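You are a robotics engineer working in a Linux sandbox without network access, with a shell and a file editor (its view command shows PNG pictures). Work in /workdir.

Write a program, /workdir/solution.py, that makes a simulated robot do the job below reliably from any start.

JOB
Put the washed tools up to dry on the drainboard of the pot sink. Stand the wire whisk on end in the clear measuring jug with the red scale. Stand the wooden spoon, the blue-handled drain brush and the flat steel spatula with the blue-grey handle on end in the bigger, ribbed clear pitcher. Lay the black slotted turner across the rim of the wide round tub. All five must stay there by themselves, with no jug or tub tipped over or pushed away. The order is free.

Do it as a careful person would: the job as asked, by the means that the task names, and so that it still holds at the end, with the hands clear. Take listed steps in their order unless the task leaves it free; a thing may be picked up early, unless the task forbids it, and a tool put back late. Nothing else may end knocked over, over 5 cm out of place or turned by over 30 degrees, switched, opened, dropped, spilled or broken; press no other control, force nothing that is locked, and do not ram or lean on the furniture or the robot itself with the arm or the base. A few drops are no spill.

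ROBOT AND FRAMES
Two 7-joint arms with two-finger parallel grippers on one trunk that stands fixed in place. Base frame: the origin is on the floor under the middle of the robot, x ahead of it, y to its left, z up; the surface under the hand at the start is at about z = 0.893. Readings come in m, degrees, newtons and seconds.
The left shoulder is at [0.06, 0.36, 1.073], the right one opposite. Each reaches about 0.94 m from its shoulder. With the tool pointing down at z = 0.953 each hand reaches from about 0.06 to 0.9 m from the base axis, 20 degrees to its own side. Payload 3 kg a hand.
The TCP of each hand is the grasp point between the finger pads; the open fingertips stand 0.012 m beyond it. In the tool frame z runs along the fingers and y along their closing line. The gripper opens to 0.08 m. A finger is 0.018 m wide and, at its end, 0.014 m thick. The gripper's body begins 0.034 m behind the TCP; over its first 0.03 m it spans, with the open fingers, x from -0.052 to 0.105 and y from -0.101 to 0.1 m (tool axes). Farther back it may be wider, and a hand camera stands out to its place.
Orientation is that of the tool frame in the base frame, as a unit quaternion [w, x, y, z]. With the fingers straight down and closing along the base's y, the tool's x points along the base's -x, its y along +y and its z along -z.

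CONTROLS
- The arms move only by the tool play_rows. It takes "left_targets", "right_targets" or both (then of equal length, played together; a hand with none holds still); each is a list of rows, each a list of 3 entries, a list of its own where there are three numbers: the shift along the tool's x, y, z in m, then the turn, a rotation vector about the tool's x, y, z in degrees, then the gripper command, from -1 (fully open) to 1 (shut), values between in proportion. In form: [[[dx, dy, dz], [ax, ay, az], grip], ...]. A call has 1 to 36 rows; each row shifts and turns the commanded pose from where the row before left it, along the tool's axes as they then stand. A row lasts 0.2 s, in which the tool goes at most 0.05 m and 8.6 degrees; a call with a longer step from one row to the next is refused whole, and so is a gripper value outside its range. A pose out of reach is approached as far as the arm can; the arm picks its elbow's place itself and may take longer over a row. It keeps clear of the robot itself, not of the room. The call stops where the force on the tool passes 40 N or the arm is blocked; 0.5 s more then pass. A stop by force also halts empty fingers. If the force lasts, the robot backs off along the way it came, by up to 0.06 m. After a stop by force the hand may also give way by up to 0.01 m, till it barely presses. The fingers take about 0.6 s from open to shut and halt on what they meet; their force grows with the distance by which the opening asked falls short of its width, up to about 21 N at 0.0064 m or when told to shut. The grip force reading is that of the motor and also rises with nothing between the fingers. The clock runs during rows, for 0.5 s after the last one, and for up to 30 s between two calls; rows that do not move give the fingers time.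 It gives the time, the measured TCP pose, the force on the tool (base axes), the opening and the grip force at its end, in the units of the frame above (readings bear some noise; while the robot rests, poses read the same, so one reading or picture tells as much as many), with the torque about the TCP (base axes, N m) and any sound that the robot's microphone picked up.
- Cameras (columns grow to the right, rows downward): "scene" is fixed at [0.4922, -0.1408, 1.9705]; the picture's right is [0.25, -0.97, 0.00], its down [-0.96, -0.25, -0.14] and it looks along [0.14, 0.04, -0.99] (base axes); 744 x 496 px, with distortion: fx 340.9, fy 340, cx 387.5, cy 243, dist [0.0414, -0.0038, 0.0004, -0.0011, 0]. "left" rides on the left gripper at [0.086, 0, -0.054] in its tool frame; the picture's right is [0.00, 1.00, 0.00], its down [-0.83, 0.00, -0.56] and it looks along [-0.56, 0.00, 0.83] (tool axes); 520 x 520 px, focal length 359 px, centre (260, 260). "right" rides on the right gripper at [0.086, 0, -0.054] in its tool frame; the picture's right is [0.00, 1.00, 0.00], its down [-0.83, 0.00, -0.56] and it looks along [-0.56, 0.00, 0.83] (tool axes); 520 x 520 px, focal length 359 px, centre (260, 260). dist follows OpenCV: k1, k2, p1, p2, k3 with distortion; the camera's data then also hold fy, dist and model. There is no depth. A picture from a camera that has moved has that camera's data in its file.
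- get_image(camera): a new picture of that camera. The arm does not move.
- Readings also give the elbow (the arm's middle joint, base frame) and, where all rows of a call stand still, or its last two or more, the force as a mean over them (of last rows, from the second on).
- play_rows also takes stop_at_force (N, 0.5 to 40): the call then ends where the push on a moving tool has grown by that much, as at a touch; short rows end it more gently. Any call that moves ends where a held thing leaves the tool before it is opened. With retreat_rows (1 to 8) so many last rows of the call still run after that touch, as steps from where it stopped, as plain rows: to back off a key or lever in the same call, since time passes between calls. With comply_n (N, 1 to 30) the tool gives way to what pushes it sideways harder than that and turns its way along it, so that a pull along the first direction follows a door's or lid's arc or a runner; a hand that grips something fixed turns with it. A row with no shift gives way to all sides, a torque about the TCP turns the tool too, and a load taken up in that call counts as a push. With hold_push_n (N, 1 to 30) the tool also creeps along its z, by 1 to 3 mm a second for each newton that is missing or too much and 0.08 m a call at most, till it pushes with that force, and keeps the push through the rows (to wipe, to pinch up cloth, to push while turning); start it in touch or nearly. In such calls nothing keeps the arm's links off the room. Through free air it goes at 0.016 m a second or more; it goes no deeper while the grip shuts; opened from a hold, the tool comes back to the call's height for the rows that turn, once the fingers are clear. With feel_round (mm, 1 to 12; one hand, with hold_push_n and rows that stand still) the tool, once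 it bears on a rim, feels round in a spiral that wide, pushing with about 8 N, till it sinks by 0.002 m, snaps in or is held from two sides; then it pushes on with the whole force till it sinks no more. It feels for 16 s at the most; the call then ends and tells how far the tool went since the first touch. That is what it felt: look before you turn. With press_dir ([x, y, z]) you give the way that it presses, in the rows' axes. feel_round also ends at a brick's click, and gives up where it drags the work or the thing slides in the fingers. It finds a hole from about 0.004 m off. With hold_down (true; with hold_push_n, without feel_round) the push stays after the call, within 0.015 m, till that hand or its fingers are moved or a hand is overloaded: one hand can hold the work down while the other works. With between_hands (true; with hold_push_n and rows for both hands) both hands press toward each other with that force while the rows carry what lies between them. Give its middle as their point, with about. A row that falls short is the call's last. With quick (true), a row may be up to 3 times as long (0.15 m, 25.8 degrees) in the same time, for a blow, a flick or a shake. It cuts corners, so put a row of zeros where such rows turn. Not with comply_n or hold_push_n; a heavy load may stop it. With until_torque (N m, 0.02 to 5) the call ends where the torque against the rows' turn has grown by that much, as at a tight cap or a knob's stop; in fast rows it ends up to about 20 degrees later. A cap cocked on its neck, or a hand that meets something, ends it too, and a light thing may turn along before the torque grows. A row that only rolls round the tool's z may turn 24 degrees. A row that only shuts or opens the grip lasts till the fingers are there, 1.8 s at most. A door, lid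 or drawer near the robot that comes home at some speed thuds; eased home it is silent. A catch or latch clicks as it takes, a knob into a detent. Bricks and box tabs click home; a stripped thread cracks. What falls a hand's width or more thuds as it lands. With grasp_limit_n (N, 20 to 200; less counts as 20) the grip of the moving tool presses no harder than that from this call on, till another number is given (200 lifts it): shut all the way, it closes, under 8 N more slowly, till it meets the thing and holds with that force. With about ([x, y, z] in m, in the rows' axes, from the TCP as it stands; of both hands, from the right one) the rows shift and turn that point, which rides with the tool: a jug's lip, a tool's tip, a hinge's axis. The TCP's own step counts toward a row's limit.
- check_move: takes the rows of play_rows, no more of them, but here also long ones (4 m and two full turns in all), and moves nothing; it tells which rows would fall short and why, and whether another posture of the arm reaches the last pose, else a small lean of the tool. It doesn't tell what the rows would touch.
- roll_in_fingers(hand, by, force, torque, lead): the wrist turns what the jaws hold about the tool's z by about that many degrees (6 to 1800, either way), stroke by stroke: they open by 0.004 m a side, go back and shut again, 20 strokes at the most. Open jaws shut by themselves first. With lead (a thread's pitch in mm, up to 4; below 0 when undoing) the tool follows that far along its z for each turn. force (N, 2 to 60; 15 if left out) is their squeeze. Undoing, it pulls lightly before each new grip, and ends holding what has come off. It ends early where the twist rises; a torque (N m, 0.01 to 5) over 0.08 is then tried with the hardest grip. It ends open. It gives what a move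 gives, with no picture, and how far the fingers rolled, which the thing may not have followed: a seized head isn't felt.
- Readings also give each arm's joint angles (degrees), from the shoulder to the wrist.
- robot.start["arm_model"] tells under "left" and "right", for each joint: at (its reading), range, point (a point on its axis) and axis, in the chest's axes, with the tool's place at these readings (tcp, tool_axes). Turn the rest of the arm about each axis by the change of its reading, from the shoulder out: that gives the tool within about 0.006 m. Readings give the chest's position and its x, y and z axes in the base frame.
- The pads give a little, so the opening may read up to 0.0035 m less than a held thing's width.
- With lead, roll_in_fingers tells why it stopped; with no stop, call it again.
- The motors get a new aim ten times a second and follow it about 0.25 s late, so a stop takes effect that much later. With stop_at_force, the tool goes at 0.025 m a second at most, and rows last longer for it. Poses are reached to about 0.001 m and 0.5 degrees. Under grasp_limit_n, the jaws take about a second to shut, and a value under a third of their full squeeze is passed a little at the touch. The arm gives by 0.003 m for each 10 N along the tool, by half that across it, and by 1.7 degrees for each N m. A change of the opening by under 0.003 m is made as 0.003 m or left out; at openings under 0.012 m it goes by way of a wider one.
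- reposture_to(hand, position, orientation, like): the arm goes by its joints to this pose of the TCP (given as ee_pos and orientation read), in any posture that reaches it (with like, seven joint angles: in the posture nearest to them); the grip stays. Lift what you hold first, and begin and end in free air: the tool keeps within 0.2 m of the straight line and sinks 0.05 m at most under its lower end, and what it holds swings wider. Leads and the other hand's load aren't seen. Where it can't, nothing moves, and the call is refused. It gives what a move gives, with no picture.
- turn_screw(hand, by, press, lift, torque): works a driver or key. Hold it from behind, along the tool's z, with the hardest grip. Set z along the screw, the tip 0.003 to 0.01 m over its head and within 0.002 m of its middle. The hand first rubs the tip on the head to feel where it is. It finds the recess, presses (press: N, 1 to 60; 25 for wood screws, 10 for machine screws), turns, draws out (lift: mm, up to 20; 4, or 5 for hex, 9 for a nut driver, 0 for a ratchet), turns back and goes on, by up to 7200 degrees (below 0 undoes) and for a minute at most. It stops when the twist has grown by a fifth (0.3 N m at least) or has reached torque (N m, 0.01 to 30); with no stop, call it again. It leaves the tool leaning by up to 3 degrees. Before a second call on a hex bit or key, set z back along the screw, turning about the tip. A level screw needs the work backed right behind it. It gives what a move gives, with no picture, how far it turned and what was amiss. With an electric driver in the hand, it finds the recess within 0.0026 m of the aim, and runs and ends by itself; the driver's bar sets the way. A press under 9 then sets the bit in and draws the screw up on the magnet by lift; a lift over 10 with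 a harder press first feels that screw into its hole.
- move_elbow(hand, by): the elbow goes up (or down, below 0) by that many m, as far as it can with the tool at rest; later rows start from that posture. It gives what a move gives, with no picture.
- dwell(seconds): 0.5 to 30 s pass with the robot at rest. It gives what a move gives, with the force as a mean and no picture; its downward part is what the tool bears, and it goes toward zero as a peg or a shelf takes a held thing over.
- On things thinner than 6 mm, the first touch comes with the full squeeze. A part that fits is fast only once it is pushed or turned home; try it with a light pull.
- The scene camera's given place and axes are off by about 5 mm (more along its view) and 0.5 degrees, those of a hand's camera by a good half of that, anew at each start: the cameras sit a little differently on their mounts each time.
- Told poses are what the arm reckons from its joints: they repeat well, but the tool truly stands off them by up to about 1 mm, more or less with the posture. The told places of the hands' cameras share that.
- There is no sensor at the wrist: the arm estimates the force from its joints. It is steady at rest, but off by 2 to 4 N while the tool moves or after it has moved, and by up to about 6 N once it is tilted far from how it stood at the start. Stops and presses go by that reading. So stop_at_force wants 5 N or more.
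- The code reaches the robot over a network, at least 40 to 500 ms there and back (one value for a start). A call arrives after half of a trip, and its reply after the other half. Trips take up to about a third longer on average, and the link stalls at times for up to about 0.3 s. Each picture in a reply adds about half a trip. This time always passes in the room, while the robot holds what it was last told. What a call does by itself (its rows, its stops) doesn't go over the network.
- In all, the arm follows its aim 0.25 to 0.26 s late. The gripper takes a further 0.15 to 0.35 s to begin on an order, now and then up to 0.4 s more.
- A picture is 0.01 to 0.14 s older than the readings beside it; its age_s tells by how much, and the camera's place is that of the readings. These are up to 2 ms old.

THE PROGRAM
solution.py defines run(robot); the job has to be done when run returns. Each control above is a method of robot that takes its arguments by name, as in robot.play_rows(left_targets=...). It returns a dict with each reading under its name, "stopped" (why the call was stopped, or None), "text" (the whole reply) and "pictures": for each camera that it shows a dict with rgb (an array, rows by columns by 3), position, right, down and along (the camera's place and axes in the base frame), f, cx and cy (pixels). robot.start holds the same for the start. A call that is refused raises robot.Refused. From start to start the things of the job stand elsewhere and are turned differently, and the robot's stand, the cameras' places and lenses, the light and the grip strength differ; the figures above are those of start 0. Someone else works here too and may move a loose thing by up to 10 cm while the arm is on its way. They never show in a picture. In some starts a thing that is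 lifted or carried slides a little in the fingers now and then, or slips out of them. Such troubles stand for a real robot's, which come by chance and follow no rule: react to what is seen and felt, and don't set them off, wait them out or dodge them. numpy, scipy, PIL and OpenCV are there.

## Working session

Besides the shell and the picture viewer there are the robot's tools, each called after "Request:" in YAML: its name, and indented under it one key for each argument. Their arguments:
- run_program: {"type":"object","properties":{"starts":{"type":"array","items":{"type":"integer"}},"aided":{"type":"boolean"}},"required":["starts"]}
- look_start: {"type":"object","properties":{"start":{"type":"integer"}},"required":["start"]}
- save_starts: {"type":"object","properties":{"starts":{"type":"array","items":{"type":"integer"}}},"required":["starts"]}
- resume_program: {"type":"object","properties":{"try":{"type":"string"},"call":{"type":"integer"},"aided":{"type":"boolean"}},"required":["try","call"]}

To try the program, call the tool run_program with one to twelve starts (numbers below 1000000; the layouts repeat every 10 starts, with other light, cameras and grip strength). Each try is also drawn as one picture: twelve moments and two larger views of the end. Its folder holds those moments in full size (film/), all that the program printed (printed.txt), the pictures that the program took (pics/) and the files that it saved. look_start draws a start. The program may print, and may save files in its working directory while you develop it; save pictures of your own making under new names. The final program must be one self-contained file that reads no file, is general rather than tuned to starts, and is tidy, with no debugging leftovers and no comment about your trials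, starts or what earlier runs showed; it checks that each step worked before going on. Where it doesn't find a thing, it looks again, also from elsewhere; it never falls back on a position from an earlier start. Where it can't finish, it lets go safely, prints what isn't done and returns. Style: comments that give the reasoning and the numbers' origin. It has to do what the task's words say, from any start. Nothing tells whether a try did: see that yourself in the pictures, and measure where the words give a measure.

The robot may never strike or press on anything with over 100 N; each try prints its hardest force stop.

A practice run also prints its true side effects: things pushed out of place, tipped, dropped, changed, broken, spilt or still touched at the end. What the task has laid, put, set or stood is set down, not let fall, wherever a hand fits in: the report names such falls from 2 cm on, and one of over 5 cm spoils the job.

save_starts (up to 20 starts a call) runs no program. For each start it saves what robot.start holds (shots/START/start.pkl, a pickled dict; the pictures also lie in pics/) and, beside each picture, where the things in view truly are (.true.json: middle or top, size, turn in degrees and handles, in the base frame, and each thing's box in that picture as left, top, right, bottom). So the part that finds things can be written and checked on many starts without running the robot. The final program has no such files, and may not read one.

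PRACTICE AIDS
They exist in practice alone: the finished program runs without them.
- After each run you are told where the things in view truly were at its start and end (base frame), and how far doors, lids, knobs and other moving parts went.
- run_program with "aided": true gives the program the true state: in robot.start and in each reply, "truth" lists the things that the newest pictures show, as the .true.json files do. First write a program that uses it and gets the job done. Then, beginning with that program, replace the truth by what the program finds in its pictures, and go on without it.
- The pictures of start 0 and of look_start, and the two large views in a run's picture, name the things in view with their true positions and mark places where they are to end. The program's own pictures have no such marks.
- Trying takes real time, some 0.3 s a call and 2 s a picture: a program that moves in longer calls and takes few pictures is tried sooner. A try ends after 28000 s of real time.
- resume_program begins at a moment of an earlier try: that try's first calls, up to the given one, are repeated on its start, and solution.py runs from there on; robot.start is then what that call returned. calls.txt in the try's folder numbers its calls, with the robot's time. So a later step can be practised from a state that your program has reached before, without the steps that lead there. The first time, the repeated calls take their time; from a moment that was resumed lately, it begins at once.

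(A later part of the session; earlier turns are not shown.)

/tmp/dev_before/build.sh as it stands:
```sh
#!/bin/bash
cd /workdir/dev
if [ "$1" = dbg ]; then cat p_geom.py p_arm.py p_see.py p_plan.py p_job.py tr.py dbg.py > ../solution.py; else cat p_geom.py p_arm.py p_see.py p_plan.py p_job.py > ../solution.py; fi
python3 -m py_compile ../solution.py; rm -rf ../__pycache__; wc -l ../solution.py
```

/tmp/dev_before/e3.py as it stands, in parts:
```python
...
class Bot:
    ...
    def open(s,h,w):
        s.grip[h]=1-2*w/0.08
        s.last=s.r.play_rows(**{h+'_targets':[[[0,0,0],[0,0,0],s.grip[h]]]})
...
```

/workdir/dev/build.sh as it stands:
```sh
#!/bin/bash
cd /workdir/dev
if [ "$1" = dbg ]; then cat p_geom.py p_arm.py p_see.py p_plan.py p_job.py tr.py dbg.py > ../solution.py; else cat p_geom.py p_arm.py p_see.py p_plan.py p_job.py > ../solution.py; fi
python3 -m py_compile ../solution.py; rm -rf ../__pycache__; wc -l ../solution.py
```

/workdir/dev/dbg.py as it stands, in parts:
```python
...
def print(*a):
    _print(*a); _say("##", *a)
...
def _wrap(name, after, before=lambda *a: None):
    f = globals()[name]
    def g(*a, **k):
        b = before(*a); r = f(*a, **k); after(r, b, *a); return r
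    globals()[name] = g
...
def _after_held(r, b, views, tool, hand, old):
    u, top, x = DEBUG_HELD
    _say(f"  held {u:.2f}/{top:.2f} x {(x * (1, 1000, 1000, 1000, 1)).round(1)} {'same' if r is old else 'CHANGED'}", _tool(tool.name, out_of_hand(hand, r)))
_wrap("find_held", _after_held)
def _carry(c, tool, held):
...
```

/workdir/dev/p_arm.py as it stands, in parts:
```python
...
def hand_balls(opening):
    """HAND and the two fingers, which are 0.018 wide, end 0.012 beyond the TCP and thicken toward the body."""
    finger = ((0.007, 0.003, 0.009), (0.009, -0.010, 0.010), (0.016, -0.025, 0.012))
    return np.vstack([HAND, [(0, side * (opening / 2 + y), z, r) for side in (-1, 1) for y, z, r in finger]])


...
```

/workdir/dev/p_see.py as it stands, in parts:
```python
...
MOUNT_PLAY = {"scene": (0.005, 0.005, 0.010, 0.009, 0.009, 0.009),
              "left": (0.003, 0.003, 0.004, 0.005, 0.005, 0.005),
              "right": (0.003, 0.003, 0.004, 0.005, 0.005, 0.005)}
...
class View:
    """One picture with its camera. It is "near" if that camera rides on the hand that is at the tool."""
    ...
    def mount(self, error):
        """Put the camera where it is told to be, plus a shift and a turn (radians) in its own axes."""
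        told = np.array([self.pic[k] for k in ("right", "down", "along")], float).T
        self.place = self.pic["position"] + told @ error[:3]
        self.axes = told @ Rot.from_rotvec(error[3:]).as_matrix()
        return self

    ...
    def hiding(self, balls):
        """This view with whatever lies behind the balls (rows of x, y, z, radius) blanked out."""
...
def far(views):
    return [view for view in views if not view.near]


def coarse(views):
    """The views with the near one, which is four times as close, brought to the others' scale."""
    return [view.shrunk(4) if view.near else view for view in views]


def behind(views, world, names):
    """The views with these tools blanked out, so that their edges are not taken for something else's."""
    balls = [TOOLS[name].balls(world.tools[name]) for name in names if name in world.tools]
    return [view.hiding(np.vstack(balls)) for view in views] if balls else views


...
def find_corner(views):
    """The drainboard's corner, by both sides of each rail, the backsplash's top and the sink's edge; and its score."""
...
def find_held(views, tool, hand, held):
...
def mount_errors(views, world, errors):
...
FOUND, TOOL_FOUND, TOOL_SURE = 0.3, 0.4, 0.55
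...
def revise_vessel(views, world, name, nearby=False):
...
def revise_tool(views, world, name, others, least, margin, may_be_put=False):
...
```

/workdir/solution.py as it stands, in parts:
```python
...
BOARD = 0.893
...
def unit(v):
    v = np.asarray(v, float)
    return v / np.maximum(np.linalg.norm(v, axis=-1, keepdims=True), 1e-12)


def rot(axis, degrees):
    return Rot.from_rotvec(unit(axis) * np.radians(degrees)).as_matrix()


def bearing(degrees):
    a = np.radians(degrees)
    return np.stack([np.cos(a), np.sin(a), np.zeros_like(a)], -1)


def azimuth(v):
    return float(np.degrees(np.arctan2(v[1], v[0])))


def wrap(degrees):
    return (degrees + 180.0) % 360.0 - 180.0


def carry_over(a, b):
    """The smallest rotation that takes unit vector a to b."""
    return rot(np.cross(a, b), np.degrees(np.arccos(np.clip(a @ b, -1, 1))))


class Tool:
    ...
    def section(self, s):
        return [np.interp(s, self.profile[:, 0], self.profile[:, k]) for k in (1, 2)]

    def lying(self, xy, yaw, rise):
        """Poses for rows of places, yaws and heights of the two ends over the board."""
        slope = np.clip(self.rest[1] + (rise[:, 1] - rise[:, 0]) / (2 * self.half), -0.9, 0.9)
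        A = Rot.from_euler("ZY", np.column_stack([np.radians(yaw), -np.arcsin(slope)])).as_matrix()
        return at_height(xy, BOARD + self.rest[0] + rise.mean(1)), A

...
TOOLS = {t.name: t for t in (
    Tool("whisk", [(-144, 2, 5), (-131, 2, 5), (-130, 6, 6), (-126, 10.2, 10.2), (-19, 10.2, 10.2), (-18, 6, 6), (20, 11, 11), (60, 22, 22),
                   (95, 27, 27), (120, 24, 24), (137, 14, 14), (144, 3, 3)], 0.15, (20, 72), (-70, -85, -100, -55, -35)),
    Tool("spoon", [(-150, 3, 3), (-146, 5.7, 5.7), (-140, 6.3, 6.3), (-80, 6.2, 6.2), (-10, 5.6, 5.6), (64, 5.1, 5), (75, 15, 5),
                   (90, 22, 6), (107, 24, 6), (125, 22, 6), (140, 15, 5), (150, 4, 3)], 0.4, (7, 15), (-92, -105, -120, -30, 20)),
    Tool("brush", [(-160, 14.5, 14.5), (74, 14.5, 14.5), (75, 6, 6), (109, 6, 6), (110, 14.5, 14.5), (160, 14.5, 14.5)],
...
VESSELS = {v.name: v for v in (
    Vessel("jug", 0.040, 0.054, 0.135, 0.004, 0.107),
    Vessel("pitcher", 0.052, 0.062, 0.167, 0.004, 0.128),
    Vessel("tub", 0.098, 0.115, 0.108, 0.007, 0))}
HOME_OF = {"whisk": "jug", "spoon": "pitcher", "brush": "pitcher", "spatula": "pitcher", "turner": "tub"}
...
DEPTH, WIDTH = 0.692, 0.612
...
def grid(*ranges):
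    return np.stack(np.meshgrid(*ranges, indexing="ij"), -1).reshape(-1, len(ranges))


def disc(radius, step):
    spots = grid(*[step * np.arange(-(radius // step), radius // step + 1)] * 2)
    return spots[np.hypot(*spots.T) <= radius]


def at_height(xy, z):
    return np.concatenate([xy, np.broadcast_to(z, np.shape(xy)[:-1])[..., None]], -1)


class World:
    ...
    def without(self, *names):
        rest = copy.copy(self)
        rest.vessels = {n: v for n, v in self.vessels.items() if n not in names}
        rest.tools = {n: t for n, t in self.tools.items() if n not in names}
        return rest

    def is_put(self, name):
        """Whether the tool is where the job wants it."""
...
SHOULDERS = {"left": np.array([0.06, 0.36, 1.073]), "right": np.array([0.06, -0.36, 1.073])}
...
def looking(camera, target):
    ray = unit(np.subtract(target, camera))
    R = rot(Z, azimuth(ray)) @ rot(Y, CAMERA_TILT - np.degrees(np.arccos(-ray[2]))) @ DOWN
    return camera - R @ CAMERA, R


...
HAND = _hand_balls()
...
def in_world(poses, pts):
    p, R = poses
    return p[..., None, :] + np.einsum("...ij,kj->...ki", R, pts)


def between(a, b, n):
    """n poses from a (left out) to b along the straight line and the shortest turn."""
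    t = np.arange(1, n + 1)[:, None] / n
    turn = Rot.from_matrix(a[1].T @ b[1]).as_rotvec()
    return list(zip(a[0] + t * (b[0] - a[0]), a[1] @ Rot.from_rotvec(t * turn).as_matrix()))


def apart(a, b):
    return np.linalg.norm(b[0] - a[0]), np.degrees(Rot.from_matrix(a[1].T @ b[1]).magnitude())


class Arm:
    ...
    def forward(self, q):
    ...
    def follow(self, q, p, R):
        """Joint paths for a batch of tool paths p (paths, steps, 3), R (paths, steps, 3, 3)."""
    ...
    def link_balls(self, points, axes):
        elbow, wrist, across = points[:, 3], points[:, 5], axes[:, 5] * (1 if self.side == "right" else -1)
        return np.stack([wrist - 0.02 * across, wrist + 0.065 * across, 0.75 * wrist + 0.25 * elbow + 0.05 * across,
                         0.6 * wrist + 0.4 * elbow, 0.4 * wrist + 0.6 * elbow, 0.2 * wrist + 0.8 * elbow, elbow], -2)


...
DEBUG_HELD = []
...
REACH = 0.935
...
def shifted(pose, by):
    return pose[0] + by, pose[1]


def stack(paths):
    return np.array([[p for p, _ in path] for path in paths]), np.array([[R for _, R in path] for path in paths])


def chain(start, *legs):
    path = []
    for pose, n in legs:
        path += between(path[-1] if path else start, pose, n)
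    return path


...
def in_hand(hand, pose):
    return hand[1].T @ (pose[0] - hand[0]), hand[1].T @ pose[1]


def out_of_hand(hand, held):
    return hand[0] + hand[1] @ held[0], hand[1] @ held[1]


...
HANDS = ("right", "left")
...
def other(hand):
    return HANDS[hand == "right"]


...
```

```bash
        beyond = view.share(name, lines(ends, 0 * ends, 0 * ends, (0,)), sigma)
        score += 0.5 * (inside - 0.8 * beside - 0.2 * beyond) * (b - a) / coloured

    # A standing tool seen end on says little: the view weighs by the sine of its slant, 1 at 45 degrees.
    return score * np.where(upright, np.linalg.norm(normal, axis=1) / 0.7, 1)


def tool_score(views, tool, c, A, sigma):
    seen = sum(view.share("free", c[:, None] + tool.s[::3, None] * A[:, None, :, 0], 1.0) for view in views)
    return per_view(sum(tool_view_score(view, tool, c, A, sigma) for view in views), seen, views)


def best_pose(views, tool, poses, doubt, seeds, spread):
    """The best pose, with its score, that poses(fits) can give. doubt(fits) is taken off for what cannot be."""
    def score(fits, sigma):
        return tool_score(views, tool, *poses(fits), sigma) - doubt(fits)

    seeds = peaks(lambda f: score(f, 2.5), seeds, np.multiply(spread, 4), 3)
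    x, top = max((polish(score, seed, spread) for seed in seeds), key=lambda found: found[1])
    (c,), (A,) = poses(x[None])
    return Record(pose=(c, A), score=top)


def find_lying(views, world, tool, spots, rises=((0, 0),)):
    """Fits: x, y, yaw and how far the handle's end and the head's end are off the board."""
    def poses(fits):
        return tool.lying(fits[:, :2], fits[:, 2], np.abs(fits[:, 3:]))

    def doubt(fits):
        # No tool passes through the furniture or has its middle over the sink. One on the board does not cross a
        # vessel's wall; a raised one needs a support under either two thirds of it (the spine's points are 0.03 apart).
        (c, A), s = poses(fits), 0.9 * tool.s[::3]
        spine, radii = c[:, None] + s[:, None] * A[:, None, :, 0], tool.section(s)[0]
        total = 0.3 * ((world.furniture_gap(spine) - radii).min(1) < -0.012) + 0.2 * (c[:, 1] < world.corner[1] - WIDTH)
        if not np.any(rises):
            crossed = [VESSELS[n].gap(place, spine).min(1) < 0.004 for n, place in world.vessels.items()]
            return total + 0.1 * np.any(crossed, 0)
        gaps = np.minimum(world.without(tool.name).gap(spine), spine[..., 2] - BOARD) - radii
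        return total + 0.3 * ramp(np.maximum(gaps[:, :7].min(1), gaps[:, -7:].min(1)), 0.012, 0.03)

    # Seeds put the middle of the coloured handle on the spots that show most of its colour, at every yaw.
    # Wire and black are common in this room, so these get more spots.
    colour, a, b = COLOURS[tool.name][0]
    middle = {"whisk": -0.075, "turner": -0.105}.get(tool.name, (a + b) / 2000)
    count = (300 if colour in ("wire", "black") else 100) // int(np.sqrt(len(rises)))
    seeds = []
    for rise in rises:
        if tool.name in world.tools:
            c, A = world.tools[tool.name]
            seeds.append([(*c[:2], azimuth(A[:, 0]), *rise)])
        (c,), (A,) = poses(np.array([[0, 0, 0, *rise]], float))
        reach, _, height = c + middle * A[:, 0]
        marks = at_height(spots, height)
        strength = sum(view.share(colour, marks[:, None], 1.5) for view in views)
        strong = spots[np.argsort(3 * (world.furniture_gap(marks) < 0.005) - strength)[:count]]
        seeds += [np.column_stack([strong - reach * bearing(yaw)[:2], np.tile([yaw, *rise], (len(strong), 1))])
                  for yaw in np.arange(0, 360, 7.5)]
    play = 0.012 if len(rises) > 1 else 1e-5    # a single given rise is kept as it is
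    return best_pose(views, tool, poses, doubt, np.concatenate(seeds), (0.008, 0.008, 4, play, play))


def find_standing(views, tool, vessel, place):
    """Fits: where the tool's line meets the vessel's floor and its mouth, the turn about it, and the foot's rise."""
    def poses(fits):
        foot = at_height(place[:2] + fits[:, :2], BOARD + vessel.floor + np.abs(fits[:, 5]))
        down = unit(foot - at_height(place[:2] + fits[:, 2:4], BOARD + vessel.height))
        flat = unit(np.cross(down, bearing(fits[:, 4])))
        return foot - tool.half * down, np.stack([down, np.cross(flat, down), flat], -1)

    def doubt(fits):
        # Foot and shaft are inside the wall, and the foot is most likely on the floor.
        foot, mouth = np.hypot(*fits[:, :2].T), np.hypot(*fits[:, 2:4].T)
        return 20 * ((foot - vessel.base).clip(0) + (mouth - vessel.rim + 0.003).clip(0)) + 2 * np.abs(fits[:, 5])

    turns = (0,) if tool.name in ("whisk", "brush") else (0, 60, 120)   # those two are round
    seeds = np.array([(*foot, *mouth, turn, 0) for foot in disc(vessel.base - 0.004, 0.014)
                      for mouth in disc(vessel.rim - 0.002, 0.008) for turn in turns])
    return best_pose(views, tool, poses, doubt, seeds, (0.008, 0.008, 0.004, 0.004, 25, 0.004))


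def close_up_score(view, tool, c, A, sigma):
    """How much of the outline lies on edges of the holding hand's picture, as a share of its 800 pixels or so.

    A crest of one pixel, blurred, is 1 / (2.5 sigma) high. Outline that finds no edge counts 0.2 against the fit.
    """
    s, w, t = tool.traced(0.003).T
    across = unit(np.cross(A[:, :, 0], c - view.place))
    toward = np.cross(A[:, :, 0], across)
    spine = c[:, None] + s[:, None] * A[:, None, :, 0] + tool.bulge * t[:, None] * toward[:, None]
    lines = np.stack([spine + side * w[:, None] * across[:, None] for side in (-1, 1)], 1)
    lengths = np.linalg.norm(np.diff(view.project(lines).clip(0, len(view.free)), axis=2), axis=-1).reshape(len(c), -1)
    return ((2.5 * sigma * view.along("crest", lines, sigma) - 0.2) * lengths).sum(1) / 800


def find_held(views, tool, hand, held):
    """The tool's pose in the hand; it stays as it was unless another one fits clearly better.

    Fits: how far it has swivelled between the pads, slid along itself and moved along the fingers. Two more numbers
    take up the sideways shift and turn by which the camera, this close, sees it off the middle; the pads allow neither.
    """
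    def poses(fits):
        turn = Rot.from_rotvec(np.radians(fits[:, :1] * Y + fits[:, 4:] * Z)).as_matrix()
        grip = held[0] - (held[0] @ held[1][:, 0]) * held[1][:, 0]
        arm = held[0] - grip + fits[:, 1:2] * held[1][:, 0]
        return grip + fits[:, 2:3] * Z + fits[:, 3:4] * Y + np.einsum("nij,nj->ni", turn, arm), turn @ held[1]

    def score(fits, sigma):
        # Small changes are likelier than big ones: 0.1 is taken off for 50 degrees of swivel or 0.03 of slide.
        c, A = poses(fits)
        c, A = hand[0] + c @ hand[1].T, hand[1] @ A
        return (sum(close_up_score(view, tool, c, A, 1.2 * sigma ** 2) for view in views if view.near)
                + tool_score(far(views), tool, c, A, sigma) - np.abs(fits) @ (0.002, 3, 10, 0, 0.01))

    spread = np.array([1.2, 0.005, 0.002, 0.0015, 0.5])
    _, unchanged = polish(lambda f, sigma: score(f * (0, 0, 0, 1, 1), sigma), np.zeros(5), spread)
    seeds = grid(np.arange(-60, 61, 1.5), np.arange(-0.06, 0.061, 0.006), [0], (-0.002, 0, 0.002), [0])
    seeds = [np.zeros(5)] + peaks(lambda f: score(f, 2.5), seeds, 4 * spread, 3)
    x, top = max((polish(score, seed, spread, 5, 240) for seed in seeds), key=lambda found: found[1])
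    if top < unchanged + 0.1:
        return held
    (c,), (A,) = poses(x[None] * (1, 1, 1, 0, 0))
    return c, A


def sighting(view, world, name):
    """How far off its known place this one view sees the thing: (its middle, the shift in x and y, that shift's
    covariance), or None if the view hardly shows it. Shifts within some 0.03 of the best score are as likely."""
    shifts = grid(*[np.arange(-0.02, 0.0201, 0.001)] * 2)
    if name in VESSELS:
        middle = at_height(world.vessels[name][:2], BOARD + VESSELS[name].height / 2)
        values = vessel_score([view], VESSELS[name], world.vessels[name] + at_height(shifts, 0), 1.0)
    else:
        middle, A = world.tools[name]
        values = tool_score([view], TOOLS[name], middle + at_height(shifts, 0), np.tile(A, (len(shifts), 1, 1)), 1.0)
    if values.max() < 0.35:
        return None
    weights = np.exp((values - values.max()) / 0.03)
    covariance = np.cov(shifts.T, aweights=weights, bias=True) + 0.001 ** 2 * np.eye(2)
    return middle, np.average(shifts, 0, weights), covariance


def mount_errors(views, world, errors):
    """How each camera sits off its told place, from where the views disagree about the things.

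    At a metre, the scene camera's play is over 0.01, more than the fingers' clearance. The unknowns of this least
    squares fit are six for each camera, held by MOUNT_PLAY, and a shift of each thing, held loosely.
    """
    cameras, names = list(MOUNT_PLAY), [*world.vessels, *world.tools]
    play = np.concatenate([*MOUNT_PLAY.values(), np.full(2 * len(names), 0.02)])
    blocks = []
    for view, (k, name) in itertools.product(views, enumerate(names)):
        seen = sighting(view.mount(errors[view.camera]), world, name)
        if seen is None:
            continue
        middle, shift, covariance = seen
        ray = middle - view.place
        onto_board = np.column_stack([np.eye(2), -ray[:2] / ray[2]])
        by_camera = -onto_board @ np.hstack([view.axes, np.cross(view.axes.T, ray).T])
        row, at = np.zeros((2, len(play) + 1)), 6 * cameras.index(view.camera)
        row[:, at:at + 6], row[:, 18 + 2 * k:20 + 2 * k] = by_camera, np.eye(2)
        row[:, -1] = shift + by_camera @ errors[view.camera]
        blocks.append(np.linalg.cholesky(np.linalg.inv(covariance)).T @ row)
    blocks, trust = np.reshape(blocks, (-1, 2, len(play) + 1)), 1
    for _ in range(5):  # sightings that miss by more than two standard deviations lose their weight
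        rows = np.vstack([*(blocks * trust), np.pad(np.diag(1 / play), ((0, 0), (0, 1)))])
        x = np.linalg.lstsq(rows[:, :-1], rows[:, -1], rcond=None)[0]
        trust = 1 / np.sqrt(1 + np.square(blocks @ np.append(x, -1)).sum(1) / 4)[:, None, None]
    return dict(zip(cameras, x[:18].reshape(3, 6)))


# ======================================================================================================================
# Keeping track
# ======================================================================================================================

# A stray edge can match one side of a tool and some of its colour, which stays under TOOL_FOUND; both sides and the
# colour give more than TOOL_SURE. Stray edges match little of a circle, so less will do for the vessels and the board.
FOUND, TOOL_FOUND, TOOL_SURE = 0.3, 0.4, 0.55
# What a standing tool loses of its score because its head is behind the vessel's wall and among the others.
VEILED = {"whisk": 0.21, "brush": 0.18, "spoon": 0.12, "spatula": 0.06, "turner": 0}
NUDGE = 0.12    # someone may move a thing by 0.10
# Heights of a fallen tool's two ends, if it has come to rest on another tool, a rail or a rim.
ASKEW = [(0, 0.03), (0.03, 0), (0, 0.07), (0.07, 0), (0, 0.13), (0.13, 0), (0, 0.2), (0.2, 0), (0.1, 0.1)]


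def locate_vessel(views, world, name, nearby):
    vessel, known = VESSELS[name], world.vessels.get(name)
    spots = known[:2] + disc(NUDGE, 0.006) if nearby else world.spots(0.006, vessel.base)
    for neighbour, place in world.without(name).vessels.items():
        spots = spots[np.linalg.norm(spots - place[:2], axis=1) > VESSELS[neighbour].base + vessel.base]
    return find_vessel(views, vessel, spots, known)


def locate_tool(views, clear, world, name, may_be_put):
    """The likeliest of: flat on the board, put away, askew on something. In clear, the other tools are blanked out."""
    tool, vessel, spots = TOOLS[name], VESSELS[HOME_OF[name]], world.spots(0.006, 0.015)
    found = [find_lying(clear, world, tool, spots)]
    place = world.vessels.get(vessel.name) if may_be_put else None
    if place is not None and name == "turner":
        found.append(find_lying(clear, world, tool, place[:2] + disc(0.14, 0.006), [(vessel.height, vessel.height)]))
    elif place is not None:
        found.append(find_standing(views, tool, vessel, place))
        found[-1].score += VEILED[name]
    if max(fit.score for fit in found) < TOOL_SURE:
        found.append(find_lying(clear, world, tool, spots, ASKEW))
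        found[-1].score -= 0.04     # with two more numbers to choose, it would win every tie
    return max(found, key=lambda fit: fit.score)


def revise_vessel(views, world, name, nearby=False):
    """Bring the vessel's place up to date; returns whether it is seen and whether it has a new place.

    nearby is for looks in the middle of a step, when an arm hides much: then only a move by more than 0.015 counts,
    and only if the old place is seen to be empty.
    """
    old = world.vessels.get(name)
    stay = 0 if old is None else vessel_score(views, VESSELS[name], old[None], 1.0)[0]
    place, score = locate_vessel(views, world, name, nearby)
    if score < max(FOUND, stay + 0.1) or nearby and (stay > 0.6 * score or np.linalg.norm((place - old)[:2]) < 0.015):
        return stay > 0.75 * FOUND, False
    if old is not None:
        for rider in [n for n in world.put if HOME_OF[n] == name]:
            world.tools[rider] = shifted(world.tools[rider], at_height((place - old)[:2], 0))
    world.vessels[name] = place
    return True, True


def revise_tool(views, world, name, others, least, margin, may_be_put=False):
    """Bring the tool's pose up to date; returns whether it is seen and whether it has moved by more than 0.006.

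    A new pose needs the least score, and has to beat the old one by the margin. The others are blanked out.
    """
    tool, old = TOOLS[name], world.tools.get(name)
    clear, stay = behind(views, world, set(others) - {name}), 0
    if old is not None:
        standing = old[1][2, 0] < UPRIGHT
        stay = tool_score(views if standing else clear, tool, old[0][None], old[1][None], 1.0)[0]
        stay += standing * VEILED[name]
    fit = locate_tool(views, clear, world, name, may_be_put)
    if fit.score < max(least, stay + margin):
        return stay > least, False
    world.tools[name] = fit.pose
    return True, old is None or np.linalg.norm(tool.balls(old) - tool.balls(fit.pose), axis=1).max() > 0.006
E
```

```text
(no output)
```

```bash
cd /workdir
python3 - <<'E'
s=open('dev/p_see.py').read()
s=s.replace('''    At a metre, the scene camera's play is over 0.01, more than the fingers' clearance. The unknowns of this least
    squares fit are six for each camera, held by MOUNT_PLAY, and a shift of each thing, held loosely.''','''    At a metre the scene camera's play comes to 0.01, about all the clearance that the fingers have. The unknowns of
    this least squares fit are six for each camera, held by MOUNT_PLAY, and a shift of each thing, held loosely.''')
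open('dev/p_see.py','w').write(s)
E
cat > dev/p_plan.py <<'E'


# ======================================================================================================================
# Planning. Options are ranked by a cost, in which 1 is a slight drawback and 5 a tight squeeze.
# ======================================================================================================================

NO_WAY = 100            # the cost of what is ruled out
TOO_HARD = NO_WAY / 2   # no plan is carried out that costs this much
EASY = 11               # a plan under this has two tight spots at most; it is not worth a detour
SWING_STEPS = 26        # with the steps of a grasp, this fits the 36 rows of one check_move
HOVER = 0.05            # the height over a grasp for the last look: the fingers clear the thickest tool and the rails
LIFT = 0.10             # the height to which the hand comes and goes straight


def crowding(gap, wanted, least):
    """A cost that sets in below the wanted gap, is 1 where nothing is left, and rules out gaps under the least."""
    return np.square((1 - gap / wanted).clip(0)) + NO_WAY * (gap < least)


def stretch(p):
    """A cost for places of the TCP in the last 0.03 of the nearer arm's reach."""
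    return 6 * crowding(REACH - np.min([np.linalg.norm(p - s, axis=-1) for s in SHOULDERS.values()], 0), 0.03, 0)


def hand_gap(world, poses, opening):
    """The hand's least distance from anything at each pose. Only the fingers may come down to the board."""
    balls = hand_balls(opening)
    pts = in_world(poses, balls[:, :3])
    over_board = pts[..., :len(HAND), 2] - HAND[:, 3] - BOARD
    return np.minimum((world.gap(pts) - balls[:, 3]).min(-1), over_board.min(-1))


def swings(a, b, arches):
    """Paths from pose a to b: a turn about the vertical, either way round, and the tilt that is left, over an arch."""
    yaw = wrap(azimuth(b[1][:, 1]) - azimuth(a[1][:, 1]))
    t = np.arange(1, SWING_STEPS + 1)[:, None] / SWING_STEPS
    (p,), (R,) = stack([between(a, (b[0], rot(Z, -yaw) @ b[1]), SWING_STEPS)])
    return [list(zip(p + arch * np.sin(np.pi * t) * Z, Rot.from_rotvec(np.radians(turn) * t * Z).as_matrix() @ R))
            for turn in ([yaw] if abs(yaw) < 45 else [yaw, yaw - 360 * np.sign(yaw)]) for arch in arches]


def rated(world, arm, q, options, opening, tool=None, held=None):
    """The options, cheapest first, with the cost of following them from the joints q added.

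    Each has a way through the air and a close part at the things, whose gaps are rated elsewhere. In the air 0.035
    is wanted, for the corners that a fast arm cuts; round the links, whose shape and posture are less sure, 0.05.
    """
    p, R = stack([o.way + o.close for o in options])
    joints, room, links = arm.follow(q, p, R)
    # Joints should stay 20 degrees from their limits and travel little; one that races means a stretched wrist.
    strides = np.degrees(np.abs(np.diff(joints, axis=1)).max(2))
    cost = 3 * crowding(room, 20, 3) + strides.sum(1) / 300 + (strides.max(1) - 20).clip(0) / 5
    live = cost < cost.min() + NO_WAY
    air = p[live, :len(options[0].way)], R[live, :len(options[0].way)]
    link_gap = np.minimum(world.gap(links[live]), links[live, ..., 2] - BOARD) - Arm.LINK_RADII
    cost[live] += 3 * crowding(link_gap.min((1, 2)), 0.05, 0.008)
    cost[live] += crowding(hand_gap(world, air, opening), 0.035, 0.002).sum(1)
    if tool:
        pts = in_world(air, held[0] + tool.skin[::3] @ held[1].T)
        cost[live] += crowding(np.minimum(world.gap(pts), pts[..., 2] - BOARD).min(-1), 0.035, 0.002).sum(1)
        # A washed tool is carried over the board rather than over the sink.
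        cost[live] += 2 * (world.corner[1] - WIDTH + 0.03 - pts[..., 1].mean(-1)).clip(0).sum(1)
    for option, extra, end in zip(options, cost, joints[:, -1]):
        option.cost, option.joints = option.cost + extra, end
    return sorted(options, key=lambda o: o.cost)


def is_stood(tool, aside):
    """Whether the tool is to go on end. Throughout, aside is None, or the yaw at which to lay it on the board."""
    return aside is None and tool.name != "turner"


def grip_places(tool, aside):
    """Places on the tool's x for the fingers, each with its cost."""
    if aside is not None:
        # Any narrow stretch with parallel sides over the pads' width; the weight is some 0.04 toward the handle.
        return [(s, 15 * abs(s + 0.04)) for s in np.arange(0.015 - tool.half, tool.half - 0.01, 0.015)
                if np.ptp(tool.section(s + np.array([-0.012, 0, 0.012]))[0]) < 0.003 and tool.section(s)[0] < 0.016]
    # The hand spans 0.052 below the TCP while it stands a tool, and has to stay above the rim.
    least = VESSELS[HOME_OF[tool.name]].height + 0.06 if is_stood(tool, aside) else 0
    return [(s, 0.4 * rank) for rank, s in enumerate(tool.grip) if tool.half - s > least]


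def grasps(world, tool, aside=None):
    """Grasps from above, cheapest first: the best tilt and opening for each place and each side for the camera.

    To stand a tool, the camera has to be on the handle's side, so that it is on top when the head hangs down.
    """
    (c, A), rest, found = world.tools[tool.name], world.without(tool.name), []
    tilts = grid((0, 3, -3, 6, -6, 10, -10, 16, -16), (0, 8, -8, 16, -16, 28, -28))    # sideways and lengthways
    for (s, extra), side in itertools.product(grip_places(tool, aside), (-1,) if is_stood(tool, aside) else (-1, 1)):
        x, width, spot = side * A[:, 0], 2 * tool.section(s)[0], c + s * A[:, 0]
        y = unit(np.cross(x, Z))
        R = np.column_stack([x, y, np.cross(x, y)]) @ Rot.from_euler("YX", tilts[:, ::-1], degrees=True).as_matrix()
        options = []
        for spare in (0.030, 0.020, 0.013):     # at least 0.006 a side, about twice the error of a fit
            opening = width + spare
            # The fingertips' corners stay 0.0015 over the board, so on a thin tool the TCP stops short of its axis;
            # by 0.012, the fingertips' length, the pads would miss it.
            tips = np.array([(a, b * (opening / 2 + 0.010), 0.012) for a in (-0.009, 0.009) for b in (-1, 1)])
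            lowest = in_world((spot + 0 * R[:, 0], R), tips)[..., 2].min(1)
            short = ((BOARD + 0.0015 - lowest) / -R[:, 2, 2]).clip(0)
            p = spot - short[:, None] * R[:, :, 2]
            gap = np.min([hand_gap(rest, (p + rise * Z, R), opening) for rise in (0, 0.02, HOVER, LIFT)], 0)
            cost = (extra + np.abs(tilts) @ (0.04, 0.05) + 30 * (0.030 - spare)
                    + 4 * crowding(gap, 0.009, 0.0015) + crowding(0.012 - short, 0.003, 0.001))
            k = np.argmin(cost)
            options.append(Record(pose=(p[k], R[k]), held=in_hand((p[k], R[k]), (c, A)), opening=opening, width=width,
                                  snags=[], cost=cost[k]))
        found.append(min(options, key=lambda o: o.cost))
    return sorted((grasp for grasp in found if grasp.cost < NO_WAY), key=lambda grasp: grasp.cost)


def lift_off(world, tool, grasp):
    """Two poses: the tool drawn out, 0.01 over the board, from under any rim or handle that overhangs it; and lifted."""
    rest, (p, R) = world.without(tool.name), grasp.pose
    shifts = at_height(disc(0.05, 0.01), 0.01)
    rising = shifts + np.arange(0, LIFT + 0.03, 0.02)[:, None, None] * Z
    own = rest.gap(in_world(world.tools[tool.name], tool.skin[::3]) + rising[:, :, None]).min((0, 2))
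    hand = hand_gap(rest, (p + rising, R), grasp.width).min(0)
    best = shifts[np.argmin(crowding(own, 0.008, -1) + crowding(hand, 0.008, -1) + 10 * np.hypot(*shifts.T[:2]))]
    return [(p + best, R), (p + at_height(best[:2], LIFT), R)]


def reaches(stance, grasp, lift):
    """Rated ways to the grasp. Where this hand has failed before, another place or the other hand is preferred."""
    above = shifted(grasp.pose, LIFT * Z)
    cost = grasp.cost + 8 * sum(np.linalg.norm(grasp.pose[0] - spot) < 0.03 for spot in stance.balks)
    options = [Record(way=way, close=chain(above, (grasp.pose, 3), (lift[0], 1), (lift[1], 3)), cost=cost)
               for way in swings(stance.pose, above, (0, 0.08))]
    return rated(stance.world, stance.arm, stance.joints, options, grasp.opening)


def leaning(tool, held, upright, toward, angles):
    """Hand poses that tilt the tool toward an azimuth about its foot, which stays as high as it is."""
    skin = held[0] + tool.skin @ held[1].T
    pivot = held[0] + (tool.half - 0.02) * held[1][:, 0]
    R = Rot.from_rotvec(np.radians(angles)[:, None] * bearing(toward + 90)).as_matrix() @ upright[1]
    p = upright[0] + upright[1] @ pivot - R @ pivot
    p[:, 2] += in_world(upright, skin)[:, 2].min() - in_world((p, R), skin)[..., 2].min(1)
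    return p, R


def way_in(world, tool, load, heading, rest_near):
    """With the tool upright and the fingers level on this heading: the hand's poses at which the foot is best brought
    down (bottom) and best left (rest), and the head's gap at each. The head's whole way down has to be free; 0.009 is
    wanted for the errors of sight and grip, and more is better. Snags are places where the foot has met something."""
    vessel, (middle, axes) = VESSELS[HOME_OF[tool.name]], load.held
    place = world.vessels[vessel.name]
    R = np.column_stack([Z, bearing(heading - 90), bearing(heading)]) @ carry_over(axes[:, 0], -X)
    feet = at_height(place[:2] + disc(vessel.base - 0.01, 0.004), BOARD + vessel.floor + 0.001)
    hands = feet + tool.half * Z - R @ middle
    heights = np.arange(0.015, 0.24, 0.02)[:, None, None, None] * Z
    head = feet[:, None] + (tool.head * (0, 1, 1)) @ (R @ axes).T + heights
    gap = np.minimum(world.without(vessel.name).gap(head).min((0, 2)), vessel.room(place, head[0]).min(1))
    tight = 10 * crowding(gap, 0.009, -0.004) + stretch(hands)
    cramped = 5 * crowding(hand_gap(world, (hands, R), load.opening), 0.015, 0.003)
    entering = tight + 100 * (0.025 - gap.clip(0, 0.025))
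    entering += sum(4 * crowding(np.linalg.norm((feet - spot)[:, :2], axis=1), 0.025, 0) for spot in load.snags)
    entry = rest = np.argmin(entering + cramped)
    cost = entering[entry]
    if rest_near is not None:
        resting = tight + 100 * np.linalg.norm(feet[:, :2] - rest_near, axis=1)
        rest = np.argmin(resting + cramped)
        cost += resting[rest]
    return Record(bottom=(hands[entry], R), rest=(hands[rest], R), gaps=gap[[entry, rest]], cost=cost)


def stands(world, tool, load):
    """Ways to lower the tool into its vessel, head first, and to lean it on the rim, so that it has no way to fall.

    While more tools are to come, it is left in the far half and leans away from the robot: that keeps the near half
    free for them and for the hand. The last one's foot is drawn back from its lean, where it would slide anyway.
    """
    held, vessel = load.held, VESSELS[HOME_OF[tool.name]]
    place, outside, put = world.vessels[vessel.name], world.without(vessel.name), world.put
    to_come = any(HOME_OF[n] == vessel.name for n in set(TOOLS) - put - {tool.name})
    facing = azimuth(place[:2] - SHOULDERS["right"][:2])
    # A foot 0.013 beyond the middle still gives the thick brush 10 degrees of lean. The hand stops leaning a little
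    # short of the rim, so as not to push the vessel over; the least so where the tool has to keep its place.
    rest_near, slack = (place[:2] + 0.013 * bearing(facing)[:2], 0.002) if to_come else (None, 0.005)
    skin = held[0] + tool.skin @ held[1].T

    def squeeze(path, things, steps, gap):
        """The cost of the hand's gaps on the path, and of the tool's in the first steps, unless that gap is known."""
        (p,), (R,) = stack([path])
        own = things.gap(in_world((p[:steps], R[:steps]), skin)).min() - min(gap, 0)
        return 5 * crowding(hand_gap(world, (p, R), load.opening).min(), 0.02, 0.003) + 4 * crowding(own, 0.006, -0.002)

    def leaned(way, heading, toward):
        upright = shifted(way.rest, -(not to_come) * max(way.gaps[1] - 0.005, 0) * bearing(toward))
        p, R = leaning(tool, held, upright, toward, np.arange(0, 36.0))
        pts = in_world((p, R), skin)
        at_rim = np.abs(pts[..., 2] - BOARD - vessel.height + 0.02) < 0.025
        touches = np.where(at_rim, vessel.room(place, pts), 1).min(1) < slack
        n = max(np.argmax(np.append(touches, True)) - 1, 0)
        lean, up = (p[n], R[n]), -R[n] @ held[1][:, 0]
        clear = shifted(lean, 0.01 * Z - 0.07 * lean[1][:, 2])
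        tail = chain(way.bottom, (lean, 3), (clear, 3))
        cost = squeeze([way.bottom] + tail, outside, 4, way.gaps[1]) + stretch(lean[0])
        # It should lean away from the hand, and by 10 degrees (sine 0.17) or more, or it may fall the other way.
        weight, away = (1.5, facing) if to_come else (0.4, heading)
        cost += weight * (1 - np.cos(np.radians(azimuth(up) - away))) + 8 * crowding(np.hypot(*up[:2]), 0.17, 0)
        if vessel.name == "pitcher" and "jug" in world.vessels and "whisk" not in put:
            # Nor should it hang over the jug, where the hand has yet to go.
            cost += 3 * max(0, 1 - abs(wrap(azimuth(up) - azimuth(world.vessels["jug"] - place))) / 70)
        return Record(lean=lean, clear=clear, tail=tail, cost=cost)

    found = []
    for heading in facing + np.arange(-90, 91, 15):
        way = way_in(world, tool, load, heading, rest_near)
        cost = way.cost + abs(wrap(heading - facing)) / (40 if to_come else 120)
        if cost > TOO_HARD:
            continue
        leans = [leaned(way, heading, toward) for toward in heading + np.arange(-180, 180, 15)]
        leans = sorted(leans, key=lambda o: o.cost)[:3]
        # The tool comes in level from 0.13 away with its foot 0.025 over the rim, tipped if that eases the wrist.
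        tips = np.array([0, -15, 15])
        for tip, *tipped in zip(tips, *leaning(tool, held, way.bottom, heading, tips)):
            above = shifted(tipped, (vessel.height + 0.025) * Z)
            before = shifted(above, -0.13 * bearing(heading))
            lead = chain(before, (above, 5), (way.bottom, 5))
            extra = squeeze(lead, world, len(lead), way.gaps[0]) + abs(tip) / 30
            found += [Record(before=before, above=above, bottom=way.bottom, lean=o.lean, clear=o.clear,
                             close=lead + o.tail, cost=cost + extra + o.cost) for o in leans]
    return found


def lays(world, tool, load, aside):
    """Ways to lay the tool across the tub's rim, or else on a free part of the board: the best one for each yaw."""
    held, opening, on_tub = load.held, load.opening, aside is None
    if on_tub:
        # Centred, the turner stands out 0.05 over the rim at both ends; it may give up half of that.
        yaw, along, across = grid(np.arange(0, 360, 10), (0, 0.012, -0.012, 0.024, -0.024), (0, 0.02, -0.02)).T
        xy = world.vessels["tub"][:2] + (along[:, None] * bearing(yaw) + across[:, None] * bearing(yaw + 90))[:, :2]
        c, A = tool.lying(xy, yaw, np.full((len(yaw), 2), VESSELS["tub"].height))
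        cost = 3000 * along ** 2 + 30 * np.abs(across)
    else:
        # In the middle of the board's front half, at the yaw asked for, and with room for the camera at its handle.
        spots = world.spots(0.03, 0.12)
        k, yaw = grid(np.arange(len(spots)), np.arange(0, 360, 30)).T
        c, A = tool.lying(spots[k], yaw, np.zeros((len(yaw), 2)))
        cost = 3 * (1 - np.cos(np.radians(yaw - aside)))
        cost += 3 * np.linalg.norm(spots[k] - world.corner - (0.26, -0.28), axis=1)
        cost += 4 * crowding(world.gap(c - (tool.half + 0.02) * A[:, :, 0] + 0.07 * Z), 0.06, 0)
    R = A @ held[1].T
    p = c - R @ held[0]
    pts = in_world((c, A), tool.skin[::3])
    rest = world.without("tub") if on_tub else world
    cost += 6 * crowding(np.min([rest.gap(pts + rise * Z).min(1) for rise in (0, 0.03, 0.06)], 0), 0.03, 0.004)
    gap = np.minimum(hand_gap(rest, (p, R), opening), hand_gap(world, (p + 0.04 * Z, R), opening))
    cost += 4 * crowding(gap, 0.025, 0.003)
    if on_tub:
        # The hand still has to get at the tools that lie near the tub.
        for name in set(world.tools) - world.put:
            for grasp in grasps(world, TOOLS[name])[:1]:
                balls = in_world(grasp.pose, HAND[:, :3])
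                gap = np.linalg.norm(pts[:, :, None, :2] - balls[:, :2], axis=-1) - HAND[:, 3]
                cost += 4 * crowding(gap.min((1, 2)).clip(0), 0.02, -1)
    found = []
    for turn in np.unique(yaw):
        k = np.argmin(np.where(yaw == turn, cost, np.inf))
        bottom = p[k], R[k]
        above = shifted(bottom, 0.06 * Z)
        found.append(Record(before=above, above=above, bottom=bottom, lean=bottom, clear=above,
                            close=chain(above, (bottom, 2)), cost=cost[k]))
    return found


def placings(world, tool, load, aside):
    """Ways to set the tool down, cheapest first. The hand goes by before, above, bottom and lean, opens, and goes
    to clear. The load tells how the tool is held, the opening that lets it go, and the snags."""
    rest = world.without(tool.name)
    found = stands(rest, tool, load) if is_stood(tool, aside) else lays(rest, tool, load, aside)
    return sorted((o for o in found if o.cost < TOO_HARD), key=lambda o: o.cost)


def first_passable(stance, options, limit, lead=(), asks=6):
    """The first of the options under the limit that the robot's own check passes, after the lead; or None."""
    return next((o for o in options[:asks] if o.cost < limit and stance.can_follow([*lead, *o.way, *o.close])), None)


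def best_carry(stance, tool, load, ends, limit=TOO_HARD, reach=None):
    """The cheapest of the placings under the limit, with a way to it from here or from the reach's end; or None."""
    joints, here, lead = (reach.joints, reach.close[-1], reach.way) if reach else (stance.joints, stance.pose, ())
    best = None
    for k in range(0, len(ends), 20):
        if ends[k].cost + 0.5 > limit:  # any way adds about that much
            break
        options = [Record(**vars(o), way=way) for o in ends[k:k + 20] for way in swings(here, o.before, (0.02, 0.11))]
        options = rated(stance.world.without(tool.name), stance.arm, joints, options, load.opening, tool, load.held)
        option = first_passable(stance, options, limit, lead)
        if option:
            best, limit = option, option.cost
    return best


def best_plan(world, stances, tool, aside=None):
    """The cheapest arm and grasp with which the tool can also be put away (or aside), or None."""
    best, limit = None, TOO_HARD
    for grasp in grasps(world, tool, aside)[:4]:
        if grasp.cost + 6 > limit:  # the plan at hand is as good as a worse grasp is likely to get
            break
        lift, ends = lift_off(world, tool, grasp), placings(world, tool, grasp, aside)
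        for stance in stances:
            reach = first_passable(stance, reaches(stance, grasp, lift), limit)
            carry = reach and best_carry(stance, tool, grasp, ends, limit - reach.cost, reach)
            if carry:
                limit = reach.cost + carry.cost
                best = Record(tool=tool, hand=stance.arm.side, way=reach.way, grasp=grasp, lift=lift, carry=carry,
                              aside=aside, cost=limit)
    return best


def best_step(world, stances, tool):
    """The plan to put the tool away or, where that is hard and goes better from a new place, to lay it aside first."""
    best = best_plan(world, stances, tool)
    for yaw in (0, 180, 60, -60):
        if best and best.cost < EASY:
            break
        first, then = best_plan(world, stances, tool, yaw), world.without()
        if first:
            then.tools[tool.name] = out_of_hand(first.carry.bottom, first.grasp.held)
            second = best_plan(then, stances, tool)
            if second and (not best or first.cost + second.cost + 4 < best.cost):   # 4 for handling it twice
                best = first
                best.cost += second.cost
    return best
E
cat > dev/p_job.py <<'E'


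# ======================================================================================================================
# Moving
# ======================================================================================================================

# Paces, as the shift and turn of a row of 0.2 s. BRISK is just under a row's limit. As a stop takes effect 0.25 s
# late, CREEPING runs on by 0.002, which the arm's give turns into no more than 7 N.
BRISK, CARRYING, GENTLE, CREEPING = (0.045, 8), (0.03, 5), (0.012, 2.5), (0.0015, 1)
# Pushes (N) that count as a touch. The force reading is off by up to 4 N in motion; GENTLE gets more margin.
BUMP, TOUCH = 9, 7
# Places for the left hand's camera, mirrored for the right one. They are high and to the side, so that it sees the
# board at a slant and the arm hides nothing from the scene camera. The first is the arms' place of rest.
LOOKOUTS = [(0.46, 0.56, 1.42), (0.30, 0.30, 1.48), (0.58, 0.42, 1.36)]
REST_JOINTS = [-9, -13, -10, 86, 13, 107, -88]  # a posture for them with the elbow up and far from every limit


class Hitch(Exception):
    """A step did not work out; the job goes on from a new look."""


def lookout(hand, number=0, target=None):
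    """The hand's pose at a lookout; unless told otherwise it looks at the middle of both arms' reach."""
    side = np.array([1, 1 if hand == "left" else -1, 1])
    return looking(side * LOOKOUTS[number], side * (0.63, 0.02, 0.99) if target is None else target)


class Body:
    """The robot's controls and its latest readings."""

    def __init__(self, robot):
        self.robot, self.now = robot, robot.start
        self.arms = {hand: Arm(robot.start, hand) for hand in HANDS}
        self.grip = dict.fromkeys(HANDS, -1.0)
        self.errors = {camera: np.zeros(6) for camera in MOUNT_PLAY}

    def pose(self, hand):
        w, x, y, z = self.now[hand + "_orientation"]
        return np.array(self.now[hand + "_ee_pos"]), Rot.from_quat([x, y, z, w]).as_matrix()

    def joints(self, hand):
        return np.radians(self.now[hand + "_joint angles"])

    def opening(self, hand):
        return self.now[hand + "_opening"]

    def holds(self, hand):
        """Fingers that are told to shut stay open only on a tool; the thinnest grip is 0.009."""
        return self.grip[hand] == 1 and self.opening(hand) > 0.002

    def bones(self, hand):
        """Capsules round the hand, the forearm and the upper arm."""
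        (tcp,), _, (points,), _ = self.arms[hand].forward(self.joints(hand)[None])
        shoulder, elbow, wrist = points[[1, 3, 5]]
        return [(0.7 * tcp + 0.3 * wrist, wrist, 0.11), (wrist, elbow, 0.08), (elbow, shoulder, 0.08)]

    def views(self, pictures, near=None):
        """Views of the pictures, with the robot's own hands and arms blanked out."""
        balls = []
        for hand, arm in self.arms.items():
            own = hand_balls(self.opening(hand))
            _, _, points, axes = arm.forward(self.joints(hand)[None])
            balls += [np.column_stack([in_world(self.pose(hand), own[:, :3]), own[:, 3] + 0.002]),
                      np.column_stack([arm.link_balls(points, axes)[0], Arm.LINK_RADII])]
            balls += [np.column_stack([np.linspace(a, b, 8), np.full(8, 0.06)]) for a, b, _ in self.bones(hand)[1:]]
        return [View(camera, picture, camera == near).mount(self.errors[camera]).hiding(np.vstack(balls))
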